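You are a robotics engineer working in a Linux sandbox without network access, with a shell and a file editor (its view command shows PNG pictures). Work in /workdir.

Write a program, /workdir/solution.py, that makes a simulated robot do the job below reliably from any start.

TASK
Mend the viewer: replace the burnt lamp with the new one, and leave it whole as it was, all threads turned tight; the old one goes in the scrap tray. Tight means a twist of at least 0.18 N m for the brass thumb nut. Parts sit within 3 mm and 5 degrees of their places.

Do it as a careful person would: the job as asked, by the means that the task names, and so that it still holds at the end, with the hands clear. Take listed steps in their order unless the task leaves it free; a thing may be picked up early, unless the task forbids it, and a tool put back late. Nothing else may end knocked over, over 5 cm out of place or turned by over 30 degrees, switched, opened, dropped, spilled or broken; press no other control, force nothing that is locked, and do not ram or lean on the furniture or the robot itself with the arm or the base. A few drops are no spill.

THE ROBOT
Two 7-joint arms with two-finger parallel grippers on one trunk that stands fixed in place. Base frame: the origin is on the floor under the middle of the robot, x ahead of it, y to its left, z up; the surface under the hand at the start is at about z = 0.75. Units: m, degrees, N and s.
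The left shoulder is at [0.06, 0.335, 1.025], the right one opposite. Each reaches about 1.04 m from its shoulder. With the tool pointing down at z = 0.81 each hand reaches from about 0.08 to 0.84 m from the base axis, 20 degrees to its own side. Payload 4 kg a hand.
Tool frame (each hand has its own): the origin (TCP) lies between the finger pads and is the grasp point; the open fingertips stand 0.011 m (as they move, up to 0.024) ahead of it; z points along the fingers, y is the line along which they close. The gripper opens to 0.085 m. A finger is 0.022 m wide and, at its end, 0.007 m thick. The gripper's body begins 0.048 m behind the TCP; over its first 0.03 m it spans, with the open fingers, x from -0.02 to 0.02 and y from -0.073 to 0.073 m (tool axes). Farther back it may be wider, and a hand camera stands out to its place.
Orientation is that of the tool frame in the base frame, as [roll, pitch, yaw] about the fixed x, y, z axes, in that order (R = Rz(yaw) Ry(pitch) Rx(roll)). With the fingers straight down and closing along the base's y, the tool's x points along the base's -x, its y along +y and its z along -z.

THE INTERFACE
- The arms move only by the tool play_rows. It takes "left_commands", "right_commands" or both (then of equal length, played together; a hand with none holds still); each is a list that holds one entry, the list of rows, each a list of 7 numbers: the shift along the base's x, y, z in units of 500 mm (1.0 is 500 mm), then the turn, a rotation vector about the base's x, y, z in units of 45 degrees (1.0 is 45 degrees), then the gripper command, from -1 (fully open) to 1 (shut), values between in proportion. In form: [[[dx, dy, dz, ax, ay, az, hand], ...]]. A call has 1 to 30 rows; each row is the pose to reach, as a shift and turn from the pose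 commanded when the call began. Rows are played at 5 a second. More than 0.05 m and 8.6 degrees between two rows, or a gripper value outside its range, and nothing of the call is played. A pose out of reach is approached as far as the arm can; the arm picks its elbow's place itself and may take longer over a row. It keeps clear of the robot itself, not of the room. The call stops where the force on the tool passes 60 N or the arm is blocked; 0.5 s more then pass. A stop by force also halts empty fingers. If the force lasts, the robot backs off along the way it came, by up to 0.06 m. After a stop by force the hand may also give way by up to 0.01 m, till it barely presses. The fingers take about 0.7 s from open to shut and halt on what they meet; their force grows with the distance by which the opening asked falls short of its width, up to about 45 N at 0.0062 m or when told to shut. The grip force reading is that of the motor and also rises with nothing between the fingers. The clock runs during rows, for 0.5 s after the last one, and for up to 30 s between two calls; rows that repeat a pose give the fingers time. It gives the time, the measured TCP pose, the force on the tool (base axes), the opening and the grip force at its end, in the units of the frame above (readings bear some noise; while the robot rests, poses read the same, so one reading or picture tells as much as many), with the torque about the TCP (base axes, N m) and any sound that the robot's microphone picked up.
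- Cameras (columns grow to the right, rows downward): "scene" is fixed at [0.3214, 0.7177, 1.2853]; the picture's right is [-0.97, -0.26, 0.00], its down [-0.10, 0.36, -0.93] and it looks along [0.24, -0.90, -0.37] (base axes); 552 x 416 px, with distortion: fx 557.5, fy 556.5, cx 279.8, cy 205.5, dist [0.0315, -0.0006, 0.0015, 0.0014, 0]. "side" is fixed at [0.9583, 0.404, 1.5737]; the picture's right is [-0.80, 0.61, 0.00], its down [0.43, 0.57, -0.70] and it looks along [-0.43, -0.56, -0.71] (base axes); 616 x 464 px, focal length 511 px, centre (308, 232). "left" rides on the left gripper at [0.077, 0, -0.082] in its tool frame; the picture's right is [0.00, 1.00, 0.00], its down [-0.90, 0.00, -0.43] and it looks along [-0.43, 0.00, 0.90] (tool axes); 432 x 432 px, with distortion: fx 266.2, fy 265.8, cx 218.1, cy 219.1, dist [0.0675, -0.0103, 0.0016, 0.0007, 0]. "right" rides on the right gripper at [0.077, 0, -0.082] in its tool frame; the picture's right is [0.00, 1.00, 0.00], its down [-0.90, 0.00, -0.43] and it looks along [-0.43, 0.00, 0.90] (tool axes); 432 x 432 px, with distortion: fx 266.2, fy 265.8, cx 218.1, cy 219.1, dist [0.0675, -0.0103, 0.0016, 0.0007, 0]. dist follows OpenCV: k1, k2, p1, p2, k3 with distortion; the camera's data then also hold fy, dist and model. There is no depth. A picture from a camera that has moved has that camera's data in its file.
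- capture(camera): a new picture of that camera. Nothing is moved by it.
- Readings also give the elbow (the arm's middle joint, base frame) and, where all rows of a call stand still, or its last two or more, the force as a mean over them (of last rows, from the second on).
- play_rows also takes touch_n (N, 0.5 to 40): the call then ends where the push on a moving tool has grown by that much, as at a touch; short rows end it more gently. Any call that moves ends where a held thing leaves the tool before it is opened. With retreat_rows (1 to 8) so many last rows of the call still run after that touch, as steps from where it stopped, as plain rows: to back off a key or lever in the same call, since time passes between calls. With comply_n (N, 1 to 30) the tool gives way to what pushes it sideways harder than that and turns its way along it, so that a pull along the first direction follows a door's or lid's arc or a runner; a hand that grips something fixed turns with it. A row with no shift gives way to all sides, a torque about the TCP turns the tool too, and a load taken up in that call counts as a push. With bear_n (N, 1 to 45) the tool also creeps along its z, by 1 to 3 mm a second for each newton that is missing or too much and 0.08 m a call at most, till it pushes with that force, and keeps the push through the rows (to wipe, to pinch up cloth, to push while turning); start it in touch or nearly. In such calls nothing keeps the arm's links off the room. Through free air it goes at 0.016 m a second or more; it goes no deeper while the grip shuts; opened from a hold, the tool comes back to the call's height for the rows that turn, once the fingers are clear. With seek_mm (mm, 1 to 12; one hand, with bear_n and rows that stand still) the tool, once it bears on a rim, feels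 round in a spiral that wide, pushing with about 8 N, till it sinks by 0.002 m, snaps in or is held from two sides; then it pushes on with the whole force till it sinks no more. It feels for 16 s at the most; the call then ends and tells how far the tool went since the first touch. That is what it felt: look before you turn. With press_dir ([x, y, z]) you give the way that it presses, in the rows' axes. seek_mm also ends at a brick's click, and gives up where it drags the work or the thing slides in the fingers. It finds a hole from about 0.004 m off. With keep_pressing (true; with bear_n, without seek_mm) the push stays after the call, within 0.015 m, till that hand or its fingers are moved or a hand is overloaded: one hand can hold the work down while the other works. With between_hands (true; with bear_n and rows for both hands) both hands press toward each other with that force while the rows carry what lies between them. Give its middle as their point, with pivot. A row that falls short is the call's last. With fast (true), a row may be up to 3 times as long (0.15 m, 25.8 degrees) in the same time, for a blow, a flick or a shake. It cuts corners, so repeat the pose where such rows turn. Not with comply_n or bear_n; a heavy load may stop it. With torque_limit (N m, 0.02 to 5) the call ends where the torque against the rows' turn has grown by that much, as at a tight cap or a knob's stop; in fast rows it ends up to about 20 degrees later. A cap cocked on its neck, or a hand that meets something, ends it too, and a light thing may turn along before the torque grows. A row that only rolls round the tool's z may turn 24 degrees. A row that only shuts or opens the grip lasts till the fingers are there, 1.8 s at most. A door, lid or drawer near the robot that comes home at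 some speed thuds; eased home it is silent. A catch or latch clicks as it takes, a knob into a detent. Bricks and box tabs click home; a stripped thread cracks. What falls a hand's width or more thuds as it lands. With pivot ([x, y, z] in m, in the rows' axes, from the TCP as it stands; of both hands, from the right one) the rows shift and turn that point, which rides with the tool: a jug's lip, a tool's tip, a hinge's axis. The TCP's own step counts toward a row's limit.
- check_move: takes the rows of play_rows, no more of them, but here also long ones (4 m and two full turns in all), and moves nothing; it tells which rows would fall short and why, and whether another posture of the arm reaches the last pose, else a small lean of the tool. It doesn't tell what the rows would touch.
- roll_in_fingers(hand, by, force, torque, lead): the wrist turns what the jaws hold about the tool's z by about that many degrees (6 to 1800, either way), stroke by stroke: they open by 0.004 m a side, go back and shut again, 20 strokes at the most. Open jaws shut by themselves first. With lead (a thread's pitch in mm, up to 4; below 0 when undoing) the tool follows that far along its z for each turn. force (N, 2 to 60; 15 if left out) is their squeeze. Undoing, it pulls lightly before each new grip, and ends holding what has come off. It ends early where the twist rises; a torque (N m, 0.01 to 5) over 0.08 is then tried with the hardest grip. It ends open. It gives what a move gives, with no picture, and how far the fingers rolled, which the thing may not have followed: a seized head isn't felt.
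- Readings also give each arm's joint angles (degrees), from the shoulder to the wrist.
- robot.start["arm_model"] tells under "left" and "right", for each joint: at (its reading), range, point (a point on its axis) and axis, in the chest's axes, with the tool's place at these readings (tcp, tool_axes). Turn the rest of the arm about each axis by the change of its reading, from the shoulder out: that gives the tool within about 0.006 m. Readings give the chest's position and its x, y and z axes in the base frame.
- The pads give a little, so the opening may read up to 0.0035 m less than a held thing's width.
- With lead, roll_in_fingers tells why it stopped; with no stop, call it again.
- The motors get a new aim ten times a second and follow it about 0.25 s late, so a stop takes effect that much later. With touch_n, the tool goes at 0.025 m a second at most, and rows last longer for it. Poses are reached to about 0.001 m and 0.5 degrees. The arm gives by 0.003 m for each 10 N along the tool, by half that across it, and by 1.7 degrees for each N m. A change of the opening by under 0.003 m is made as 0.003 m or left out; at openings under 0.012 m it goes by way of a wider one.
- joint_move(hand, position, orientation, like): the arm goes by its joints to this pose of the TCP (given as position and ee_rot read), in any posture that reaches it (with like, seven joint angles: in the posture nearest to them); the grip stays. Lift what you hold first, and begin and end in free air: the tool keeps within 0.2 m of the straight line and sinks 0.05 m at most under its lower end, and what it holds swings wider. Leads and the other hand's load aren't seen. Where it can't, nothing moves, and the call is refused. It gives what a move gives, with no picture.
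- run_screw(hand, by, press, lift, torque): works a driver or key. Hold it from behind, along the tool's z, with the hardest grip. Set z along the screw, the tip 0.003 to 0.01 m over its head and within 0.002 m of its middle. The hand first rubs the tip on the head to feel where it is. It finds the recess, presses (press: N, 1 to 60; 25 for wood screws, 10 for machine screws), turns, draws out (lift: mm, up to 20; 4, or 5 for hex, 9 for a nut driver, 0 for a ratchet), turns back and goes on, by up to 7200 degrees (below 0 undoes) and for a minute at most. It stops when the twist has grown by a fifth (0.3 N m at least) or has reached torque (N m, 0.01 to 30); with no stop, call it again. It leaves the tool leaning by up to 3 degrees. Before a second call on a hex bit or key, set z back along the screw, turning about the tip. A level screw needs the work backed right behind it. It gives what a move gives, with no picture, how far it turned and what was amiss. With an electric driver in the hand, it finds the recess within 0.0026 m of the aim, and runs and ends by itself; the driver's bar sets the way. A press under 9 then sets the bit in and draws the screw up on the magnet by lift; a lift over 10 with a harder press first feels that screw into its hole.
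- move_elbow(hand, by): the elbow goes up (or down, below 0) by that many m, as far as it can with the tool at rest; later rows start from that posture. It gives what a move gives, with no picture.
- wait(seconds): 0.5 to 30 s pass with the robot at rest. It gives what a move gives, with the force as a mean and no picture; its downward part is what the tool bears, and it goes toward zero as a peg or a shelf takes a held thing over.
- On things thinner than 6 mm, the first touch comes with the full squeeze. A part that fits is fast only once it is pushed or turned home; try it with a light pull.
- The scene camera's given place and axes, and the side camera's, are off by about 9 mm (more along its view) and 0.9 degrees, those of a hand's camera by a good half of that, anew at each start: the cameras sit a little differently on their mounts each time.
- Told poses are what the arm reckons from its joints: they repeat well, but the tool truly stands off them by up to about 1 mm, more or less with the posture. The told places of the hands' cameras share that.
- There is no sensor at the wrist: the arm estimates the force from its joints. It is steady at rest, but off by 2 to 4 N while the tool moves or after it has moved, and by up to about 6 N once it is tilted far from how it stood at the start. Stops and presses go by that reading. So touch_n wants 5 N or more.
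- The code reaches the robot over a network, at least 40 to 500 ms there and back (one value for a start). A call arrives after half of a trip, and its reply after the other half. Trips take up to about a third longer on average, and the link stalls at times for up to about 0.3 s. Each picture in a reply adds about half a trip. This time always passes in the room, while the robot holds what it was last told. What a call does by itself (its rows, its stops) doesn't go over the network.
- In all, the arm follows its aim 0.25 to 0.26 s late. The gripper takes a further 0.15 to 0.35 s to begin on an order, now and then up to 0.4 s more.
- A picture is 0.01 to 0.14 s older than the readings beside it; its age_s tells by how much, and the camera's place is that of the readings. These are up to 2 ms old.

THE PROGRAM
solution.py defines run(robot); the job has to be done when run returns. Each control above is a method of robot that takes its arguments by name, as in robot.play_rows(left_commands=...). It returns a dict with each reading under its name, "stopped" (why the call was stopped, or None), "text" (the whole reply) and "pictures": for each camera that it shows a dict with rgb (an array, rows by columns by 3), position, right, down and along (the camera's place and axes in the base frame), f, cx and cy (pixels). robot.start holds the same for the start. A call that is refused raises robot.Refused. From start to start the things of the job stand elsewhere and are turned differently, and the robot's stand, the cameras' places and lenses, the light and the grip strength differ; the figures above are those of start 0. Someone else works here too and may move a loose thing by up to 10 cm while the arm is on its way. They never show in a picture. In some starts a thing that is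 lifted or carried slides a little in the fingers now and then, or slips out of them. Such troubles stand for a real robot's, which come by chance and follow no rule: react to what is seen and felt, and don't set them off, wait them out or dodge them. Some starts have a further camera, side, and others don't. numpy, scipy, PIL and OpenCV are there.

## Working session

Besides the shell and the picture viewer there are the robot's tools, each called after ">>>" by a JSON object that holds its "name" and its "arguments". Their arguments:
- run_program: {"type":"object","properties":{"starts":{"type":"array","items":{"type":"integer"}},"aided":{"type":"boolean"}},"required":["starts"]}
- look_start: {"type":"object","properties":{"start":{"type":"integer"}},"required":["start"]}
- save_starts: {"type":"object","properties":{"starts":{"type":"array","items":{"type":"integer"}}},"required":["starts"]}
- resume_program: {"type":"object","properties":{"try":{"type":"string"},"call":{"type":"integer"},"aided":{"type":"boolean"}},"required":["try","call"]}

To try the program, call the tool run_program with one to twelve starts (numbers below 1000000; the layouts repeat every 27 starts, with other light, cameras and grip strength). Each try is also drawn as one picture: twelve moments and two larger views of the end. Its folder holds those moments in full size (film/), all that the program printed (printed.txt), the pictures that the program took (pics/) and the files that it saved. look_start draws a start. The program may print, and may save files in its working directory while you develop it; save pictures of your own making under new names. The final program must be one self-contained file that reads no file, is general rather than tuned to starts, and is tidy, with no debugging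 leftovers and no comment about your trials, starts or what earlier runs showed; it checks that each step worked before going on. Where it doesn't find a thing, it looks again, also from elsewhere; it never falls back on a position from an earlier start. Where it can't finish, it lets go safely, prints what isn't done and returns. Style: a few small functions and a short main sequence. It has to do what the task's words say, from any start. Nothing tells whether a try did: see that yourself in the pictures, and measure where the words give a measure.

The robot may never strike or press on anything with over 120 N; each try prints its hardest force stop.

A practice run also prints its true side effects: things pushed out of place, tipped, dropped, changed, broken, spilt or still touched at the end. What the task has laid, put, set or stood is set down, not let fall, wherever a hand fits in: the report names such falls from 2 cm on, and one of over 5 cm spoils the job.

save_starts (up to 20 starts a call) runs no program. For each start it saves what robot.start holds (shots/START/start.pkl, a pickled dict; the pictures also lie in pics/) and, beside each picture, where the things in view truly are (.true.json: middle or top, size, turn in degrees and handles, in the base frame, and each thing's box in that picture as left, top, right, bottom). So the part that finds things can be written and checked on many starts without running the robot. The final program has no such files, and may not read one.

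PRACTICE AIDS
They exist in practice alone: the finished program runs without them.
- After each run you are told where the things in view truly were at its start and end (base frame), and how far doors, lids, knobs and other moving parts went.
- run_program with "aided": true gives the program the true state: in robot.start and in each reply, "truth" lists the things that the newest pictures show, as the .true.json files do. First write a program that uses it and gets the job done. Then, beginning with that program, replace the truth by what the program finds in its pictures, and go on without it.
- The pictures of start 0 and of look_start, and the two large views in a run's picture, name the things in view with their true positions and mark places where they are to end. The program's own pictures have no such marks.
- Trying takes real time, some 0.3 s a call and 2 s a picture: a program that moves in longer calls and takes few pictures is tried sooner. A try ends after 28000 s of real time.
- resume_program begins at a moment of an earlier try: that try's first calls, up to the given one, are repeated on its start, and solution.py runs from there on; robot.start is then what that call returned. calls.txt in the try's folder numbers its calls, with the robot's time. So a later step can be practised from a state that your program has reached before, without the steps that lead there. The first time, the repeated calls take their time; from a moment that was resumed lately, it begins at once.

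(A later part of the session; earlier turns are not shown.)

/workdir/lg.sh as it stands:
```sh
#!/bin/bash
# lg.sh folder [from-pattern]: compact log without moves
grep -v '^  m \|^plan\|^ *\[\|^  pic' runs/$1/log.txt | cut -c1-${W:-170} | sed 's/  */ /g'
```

```bash
cd /workdir && ./lg.sh 021_start124 | grep -v '^hold\|^FIT held\|^shift' | awk '/INJECT/{f++} f>=1' | cut -c1-160 | head -40; echo; ./lg.sh 021_start132 | grep -v '^hold\|^FIT held\|^shift' | grep -B12 -A24 -m1 'no room' | cut -c1-160
```

```text
INJECT plate [0.5293, 0.0961, 0.9359] 0.0
!! mishap the part slipped out of the fingers
search plate None [(0.74, [0.571, 0.146, 0.75]), (0.74, [0.571, 0.146, 0.75])]
FIT close plate 0.58 [0.5736 0.1457 0.7581] tilt 19.1 moved [3.8 2.5 8.1] err [-0.3 -0.9 -0.3] tilt 20 dyaw -0.3
== nut None
shove nut None 1
== diffuser aside
FIT confirm diffuser 0.85 [0.4856 0.0589 0.772 ] tilt 0.0 moved [0. 0. 0.] err [-0.4 -1.1 0. ] tilt 0 dyaw 0.0
FIT confirm diffuser 0.85 [0.7037 0.1593 0.75 ] tilt 0.0 moved [-1. -0.8 0. ] err [-1.3 -1.7 0. ] tilt 0 dyaw 0.0
search nut None [(0.69, [0.608, 0.113, 0.765]), (0.65, [0.512, 0.046, 0.813]), (0.33, [0.575, 0.425, 0.765]), (0.32, [0.591, 0.451, 0.765]), (0.31, [0.633, 0.41
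FIT close nut 0.59 [0.6225 0.1128 0.765 ] tilt 90.0 moved [0. 0. 0.] err [ 3. -3.2 5. ] tilt 20 dyaw 0.0
== nut None
shove nut None 0
!! mishap there is no room to take the nut
search nut None [(0.69, [0.607, 0.112, 0.765]), (0.37, [0.618, 0.417, 0.765]), (0.36, [0.588, 0.432, 0.765]), (0.32, [0.575, 0.45, 0.765]), (0.29, [0.63, 0.446,
FIT close nut 0.68 [0.6087 0.1141 0.75 ] tilt 0.0 moved [0. 0. 0.] err [-3.3 -1.9 -2.5] tilt 20 dyaw 0.0
== nut None
shove nut None 0
!! mishap there is no room to take the nut
search nut None [(0.85, [0.609, 0.114, 0.75]), (0.66, [0.503, 0.052, 0.813]), (0.39, [0.618, 0.416, 0.765]), (0.36, [0.577, 0.421, 0.765]), (0.31, [0.575, 0.447
FIT close nut 0.76 [0.608 0.1151 0.7538] tilt 8.9 moved [-0.1 1.4 3.8] err [-2.9 -1.4 1.2] tilt 20 dyaw 0.0
== nut None
shove nut None 0
!! mishap there is no room to take the nut
search nut None [(0.71, [0.607, 0.113, 0.765]), (0.61, [0.509, 0.045, 0.813]), (0.34, [0.577, 0.422, 0.765]), (0.33, [0.576, 0.447, 0.765]), (0.32, [0.618, 0.41
FIT close nut 0.77 [0.6121 0.1149 0.7525] tilt 9.0 moved [3. 0.9 2.5] err [-1. -1.4 -0. ] tilt 20 dyaw 0.0
== nut None
shove nut None 0
!! mishap there is no room to take the nut
search nut None [(0.83, [0.608, 0.115, 0.75]), (0.61, [0.502, 0.053, 0.813]), (0.36, [0.575, 0.423, 0.765]), (0.35, [0.617, 0.417, 0.765]), (0.32, [0.59, 0.452,
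FIT close nut 0.74 [0.609 0.1146 0.7539] tilt 5.5 moved [-0.3 1.6 3.9] err [-2.3 -1.6 1.4] tilt 20 dyaw 0.0
== nut None
shove nut None 0
!! mishap there is no room to take the nut
search nut None [(0.68, [0.607, 0.113, 0.765]), (0.61, [0.502, 0.083, 0.813]), (0.35, [0.617, 0.416, 0.765]), (0.34, [0.574, 0.448, 0.765]), (0.32, [0.575, 0.42
FIT close nut 0.64 [0.6085 0.1134 0.75 ] tilt 0.0 moved [0. 0. 0.] err [-3.5 -2.6 -2.5] tilt 20 dyaw 0.0
== nut None
shove nut None 0
!! mishap there is no room to take the nut
search nut None [(0.84, [0.609, 0.114, 0.75]), (0.66, [0.507, 0.049, 0.813]), (0.35, [0.576, 0.423, 0.765]), (0.33, [0.574, 0.46, 0.765]), (0.32, [0.617, 0.416,

!! mishap the part slipped out of the fingers
search nut None [(0.54, [0.719, 0.072, 0.787])]
FIT close nut 0.66 [0.6998 0.0823 0.787 ] tilt 90.0 moved [0. 0. 0.] err [-0.5 1.8 7. ] tilt 180 dyaw 0.0
== nut None
shove nut None 5
== bridge aside
FIT confirm bridge 0.70 [0.6919 0.1425 0.87 ] tilt 0.0 moved [0. 0. 0.] err [-1.1 0.5 0. ] tilt 0 dyaw 0.2
FIT confirm bridge 0.76 [0.7339 0.3257 0.75 ] tilt 0.0 moved [-0.4 0.8 0. ] err [-1.1 0.7 0. ] tilt 0 dyaw -0.1
search nut None [(0.67, [0.839, 0.012, 0.765]), (0.64, [0.85, -0.124, 0.765]), (0.56, [0.848, -0.244, 0.765]), (0.52, [0.631, 0.468, 0.765])]
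FIT close nut 0.58 [0.8248 0.037 0.765 ] tilt 90.0 moved [0. 0. 0.] err [128.1 -38.9 -15. ] tilt 180 dyaw 0.0
== nut None
shove nut None 0
!! mishap there is no room to take the nut
search nut None [(0.77, [0.829, -0.135, 0.765]), (0.69, [0.854, -0.217, 0.765])]
FIT close nut 0.35 [ 0.8633 -0.0861 0.765 ] tilt 90.0 moved [0. 0. 0.] err [ 152. -161.5 -15. ] tilt 180 dyaw 0.0
FIT close nut 0.31 [ 0.8616 -0.1993 0.765 ] tilt 90.0 moved [0. 0. 0.] err [ 164.9 -275. -15. ] tilt 180 dyaw 0.0
search nut 0.54 [(0.66, [0.88, -0.199, 0.765]), (0.6, [0.869, -0.108, 0.765]), (0.59, [0.692, 0.084, 0.787]), (0.35, [0.626, 0.477, 0.765]), (0.31, [0.681, 0.46
FIT close nut 0.30 [ 0.884 -0.2113 0.765 ] tilt 90.0 moved [0. 0. 0.] err [ 172.5 -285.3 -15. ] tilt 180 dyaw 0.0
FIT close nut 0.36 [ 0.8697 -0.0953 0.765 ] tilt 90.0 moved [0. 0. 0.] err [ 171.4 -164.5 -15. ] tilt 180 dyaw 0.0
FIT close nut 0.55 [0.7038 0.0612 0.787 ] tilt 90.0 moved [0. 0. 0.] err [ 1.3 -5.5 7. ] tilt 180 dyaw 0.0
== nut None
shove nut None 4
== sleeve aside
FIT confirm sleeve 0.64 [0.6612 0.2058 0.82 ] tilt 0.0 moved [0. 0. 0.] err [-0.8 0.8 0. ] tilt 0 dyaw 0.0
FIT confirm sleeve 0.76 [0.539 0.1752 0.75 ] tilt 0.0 moved [-0.3 -0.2 0. ] err [-1. 1.2 0. ] tilt 0 dyaw 0.0
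search nut None [(0.69, [0.841, 0.069, 0.765]), (0.65, [0.849, -0.123, 0.765]), (0.6, [0.862, -0.237, 0.765])]
FIT close nut 0.57 [0.8341 0.0431 0.765 ] tilt 90.0 moved [0. 0. 0.] err [137.6 -30.9 -15. ] tilt 180 dyaw 0.0
== nut None
shove nut None 0
!! mishap there is no room to take the nut
search nut None [(0.77, [0.853, -0.217, 0.765]), (0.74, [0.829, -0.138, 0.765])]
FIT close nut 0.36 [ 0.8647 -0.2089 0.765 ] tilt 90.0 moved [0. 0. 0.] err [ 168.1 -282.1 -15. ] tilt 180 dyaw 0.0
FIT close nut 0.32 [ 0.8361 -0.1485 0.765 ] tilt 90.0 moved [0. 0. 0.] err [ 139.4 -220.6 -15. ] tilt 180 dyaw 0.0
search nut 0.54 [(0.67, [0.88, -0.199, 0.765]), (0.59, [0.862, -0.087, 0.765]), (0.57, [0.691, 0.083, 0.787]), (0.36, [0.626, 0.479, 0.765])]
FIT close nut 0.29 [ 0.8556 -0.2098 0.765 ] tilt 90.0 moved [0. 0. 0.] err [ 159. -285.1 -15. ] tilt 180 dyaw 0.0
FIT close nut 0.33 [ 0.8489 -0.0912 0.765 ] tilt 90.0 moved [0. 0. 0.] err [ 151.1 -169.4 -15. ] tilt 180 dyaw 0.0
FIT close nut 0.53 [0.6996 0.062 0.787 ] tilt 90.0 moved [0. 0. 0.] err [-1. -5.3 7. ] tilt 180 dyaw 0.0
```

```bash
cd /workdir && ./lg.sh 021_start125 | grep -v '^hold\|^FIT held\|^shift' | grep -B6 -A12 -m1 'diffuser is not' | cut -c1-150; echo; grep -B6 -A3 'arm was stopped' runs/021_start134/log.txt | cut -c1-330; grep -h 'plate check' runs/021*/log.txt | awk '{printf $3" "}'; echo; ./lg.sh 021_start128 | grep -A4 -m1 INJECT | cut -c1-200
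```

```text
FIT close diffuser 0.40 [0.4231 0.0207 0.799 ] tilt 131.5 moved [23.7 24. 22. ] err [-0.3 1.2 8.1] tilt 31 dyaw 0.0
FIT close diffuser 0.18 [ 0.839 -0.0051 0.777 ] tilt 90.0 moved [0. 0. 0.] err [422.3 -32.9 -2. ] tilt 31 dyaw 0.0
home [0.45 0.1998 1.1089] 180.1
== diffuser aside
FIT confirm diffuser 0.35 [0.4228 0.0163 0.7969] tilt 138.2 moved [ 1.9 -2.5 0. ] err [-1.5 0.2 4.4] tilt 31 dyaw 0.0
FIT confirm diffuser 0.17 [0.4031 0.3324 0.777 ] tilt 90.0 moved [-1.6 2.6 0. ] err [-2.2 8.4 9. ] tilt 0 dyaw 0.0
!! mishap the diffuser is not where it should be
search diffuser None [(0.84, [0.404, 0.306, 0.75]), (0.4, [0.249, 0.013, 0.777]), (0.31, [0.237, 0.255, 0.777]), (0.28, [0.656, 0.486, 0.75]), (0.12, 
FIT close diffuser 0.84 [0.4037 0.3059 0.75 ] tilt 0.0 moved [0. 0. 0.] err [-1.3 -0.1 0. ] tilt 0 dyaw 0.0
== diffuser into its place
FIT confirm diffuser 0.01 [0.4023 0.3028 0.75 ] tilt 0.0 moved [-1.4 -3.1 0. ] err [-46.7 -20.2 0. ] tilt 0 dyaw 0.0
!! mishap the diffuser is not where it should be
search diffuser None [(0.82, [0.494, 0.34, 0.75]), (0.43, [0.482, 0.04, 0.825]), (0.34, [0.248, -0.004, 0.777]), (0.3, [0.237, 0.239, 0.777]), (0.29, 
FIT close diffuser 0.75 [0.4941 0.3397 0.75 ] tilt 0.0 moved [0. 0. 0.] err [-0.9 -0.3 0. ] tilt 0 dyaw 0.0
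== diffuser into its place
FIT confirm diffuser 0.74 [0.494 0.3401 0.75 ] tilt 0.0 moved [-0.1 0.4 0. ] err [-1. 0.1 0. ] tilt 0 dyaw 0.0
FIT confirm base 0.62 [0.4762 0.0427 0.75 ] tilt 0.0 moved [-0.7 -1.1 0. ] err [-0.8 -1.3 -0.5] tilt 0 dyaw -0.5
FIT confirm diffuser 0.82 [0.476 0.0437 0.772 ] tilt 0.0 moved [0. 0. 0.] err [-1. -0.3 0. ] tilt 0 dyaw 0.0
== plate into its place

  pic 108 call 410
FIT close sleeve 0.72 [ 0.39   -0.0653  0.75  ] tilt 0.0 moved [0. 0. 0.] err [-1.   0.7  0. ] tilt 180 dyaw 0.0
plan sleeve into its place ((np.float64(2.9383369773859584), np.float64(69.50001752307548), 10), array([0.    , 0.    , 0.0156]), 0.02, np.float64(10.000000000000009))
== sleeve into its place
plan sleeve into its place ((np.float64(2.9383369773859584), np.float64(69.50001752307548), 10), array([0.    , 0.    , 0.0156]), 0.02, np.float64(10.000000000000009))
  m t854.8 [ 0.39   -0.0653  0.842 ] y70 l10.0 e0.0 err [ -3.8 -25.5  32.8] r[15.2 -4.9  5.3] F[ 0.3  0.5 -0.8] gap 0.0847  the right upper arm leant on something, up to 66 N | hardest press of base, trunk or arm so far: 65 N | stopped in row 3 (right hand): the arm was blocked (upper arm on something outside); the commanded pos
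!! mishap the arm was stopped
plan sleeve into its place ((np.float64(3.2185785947388292), np.float64(24.500017523075492), 10), array([0.    , 0.    , 0.0156]), 0.02, np.float64(10.000000000000007))
== sleeve into its place
plan sleeve into its place ((np.float64(3.2185785947388292), np.float64(24.500017523075492), 10), array([0.    , 0.    , 0.0156]), 0.02, np.float64(10.000000000000007))
0.64 0.64 0.75 0.66 0.69 0.64 0.49 0.65 0.57 0.64 0.53 
INJECT nut [0.5448, 0.0848, 0.9376] 0.0
!! mishap the part slipped out of the fingers
search nut None []
search nut 0.54 [(0.57, [0.826, -0.055, 0.765]), (0.55, [0.837, -0.168, 0.765]), (0.29, [0.641, 0.485, 0.765]), (0.28, [0.68, 0.462, 0.765])]
FIT close nut 0.38 [ 0.7957 -0.0767 0.765 ] tilt 90.0 moved [0. 0. 0.] err [ 82.8 -316.1 8. ] tilt 0 dyaw 0.0
```

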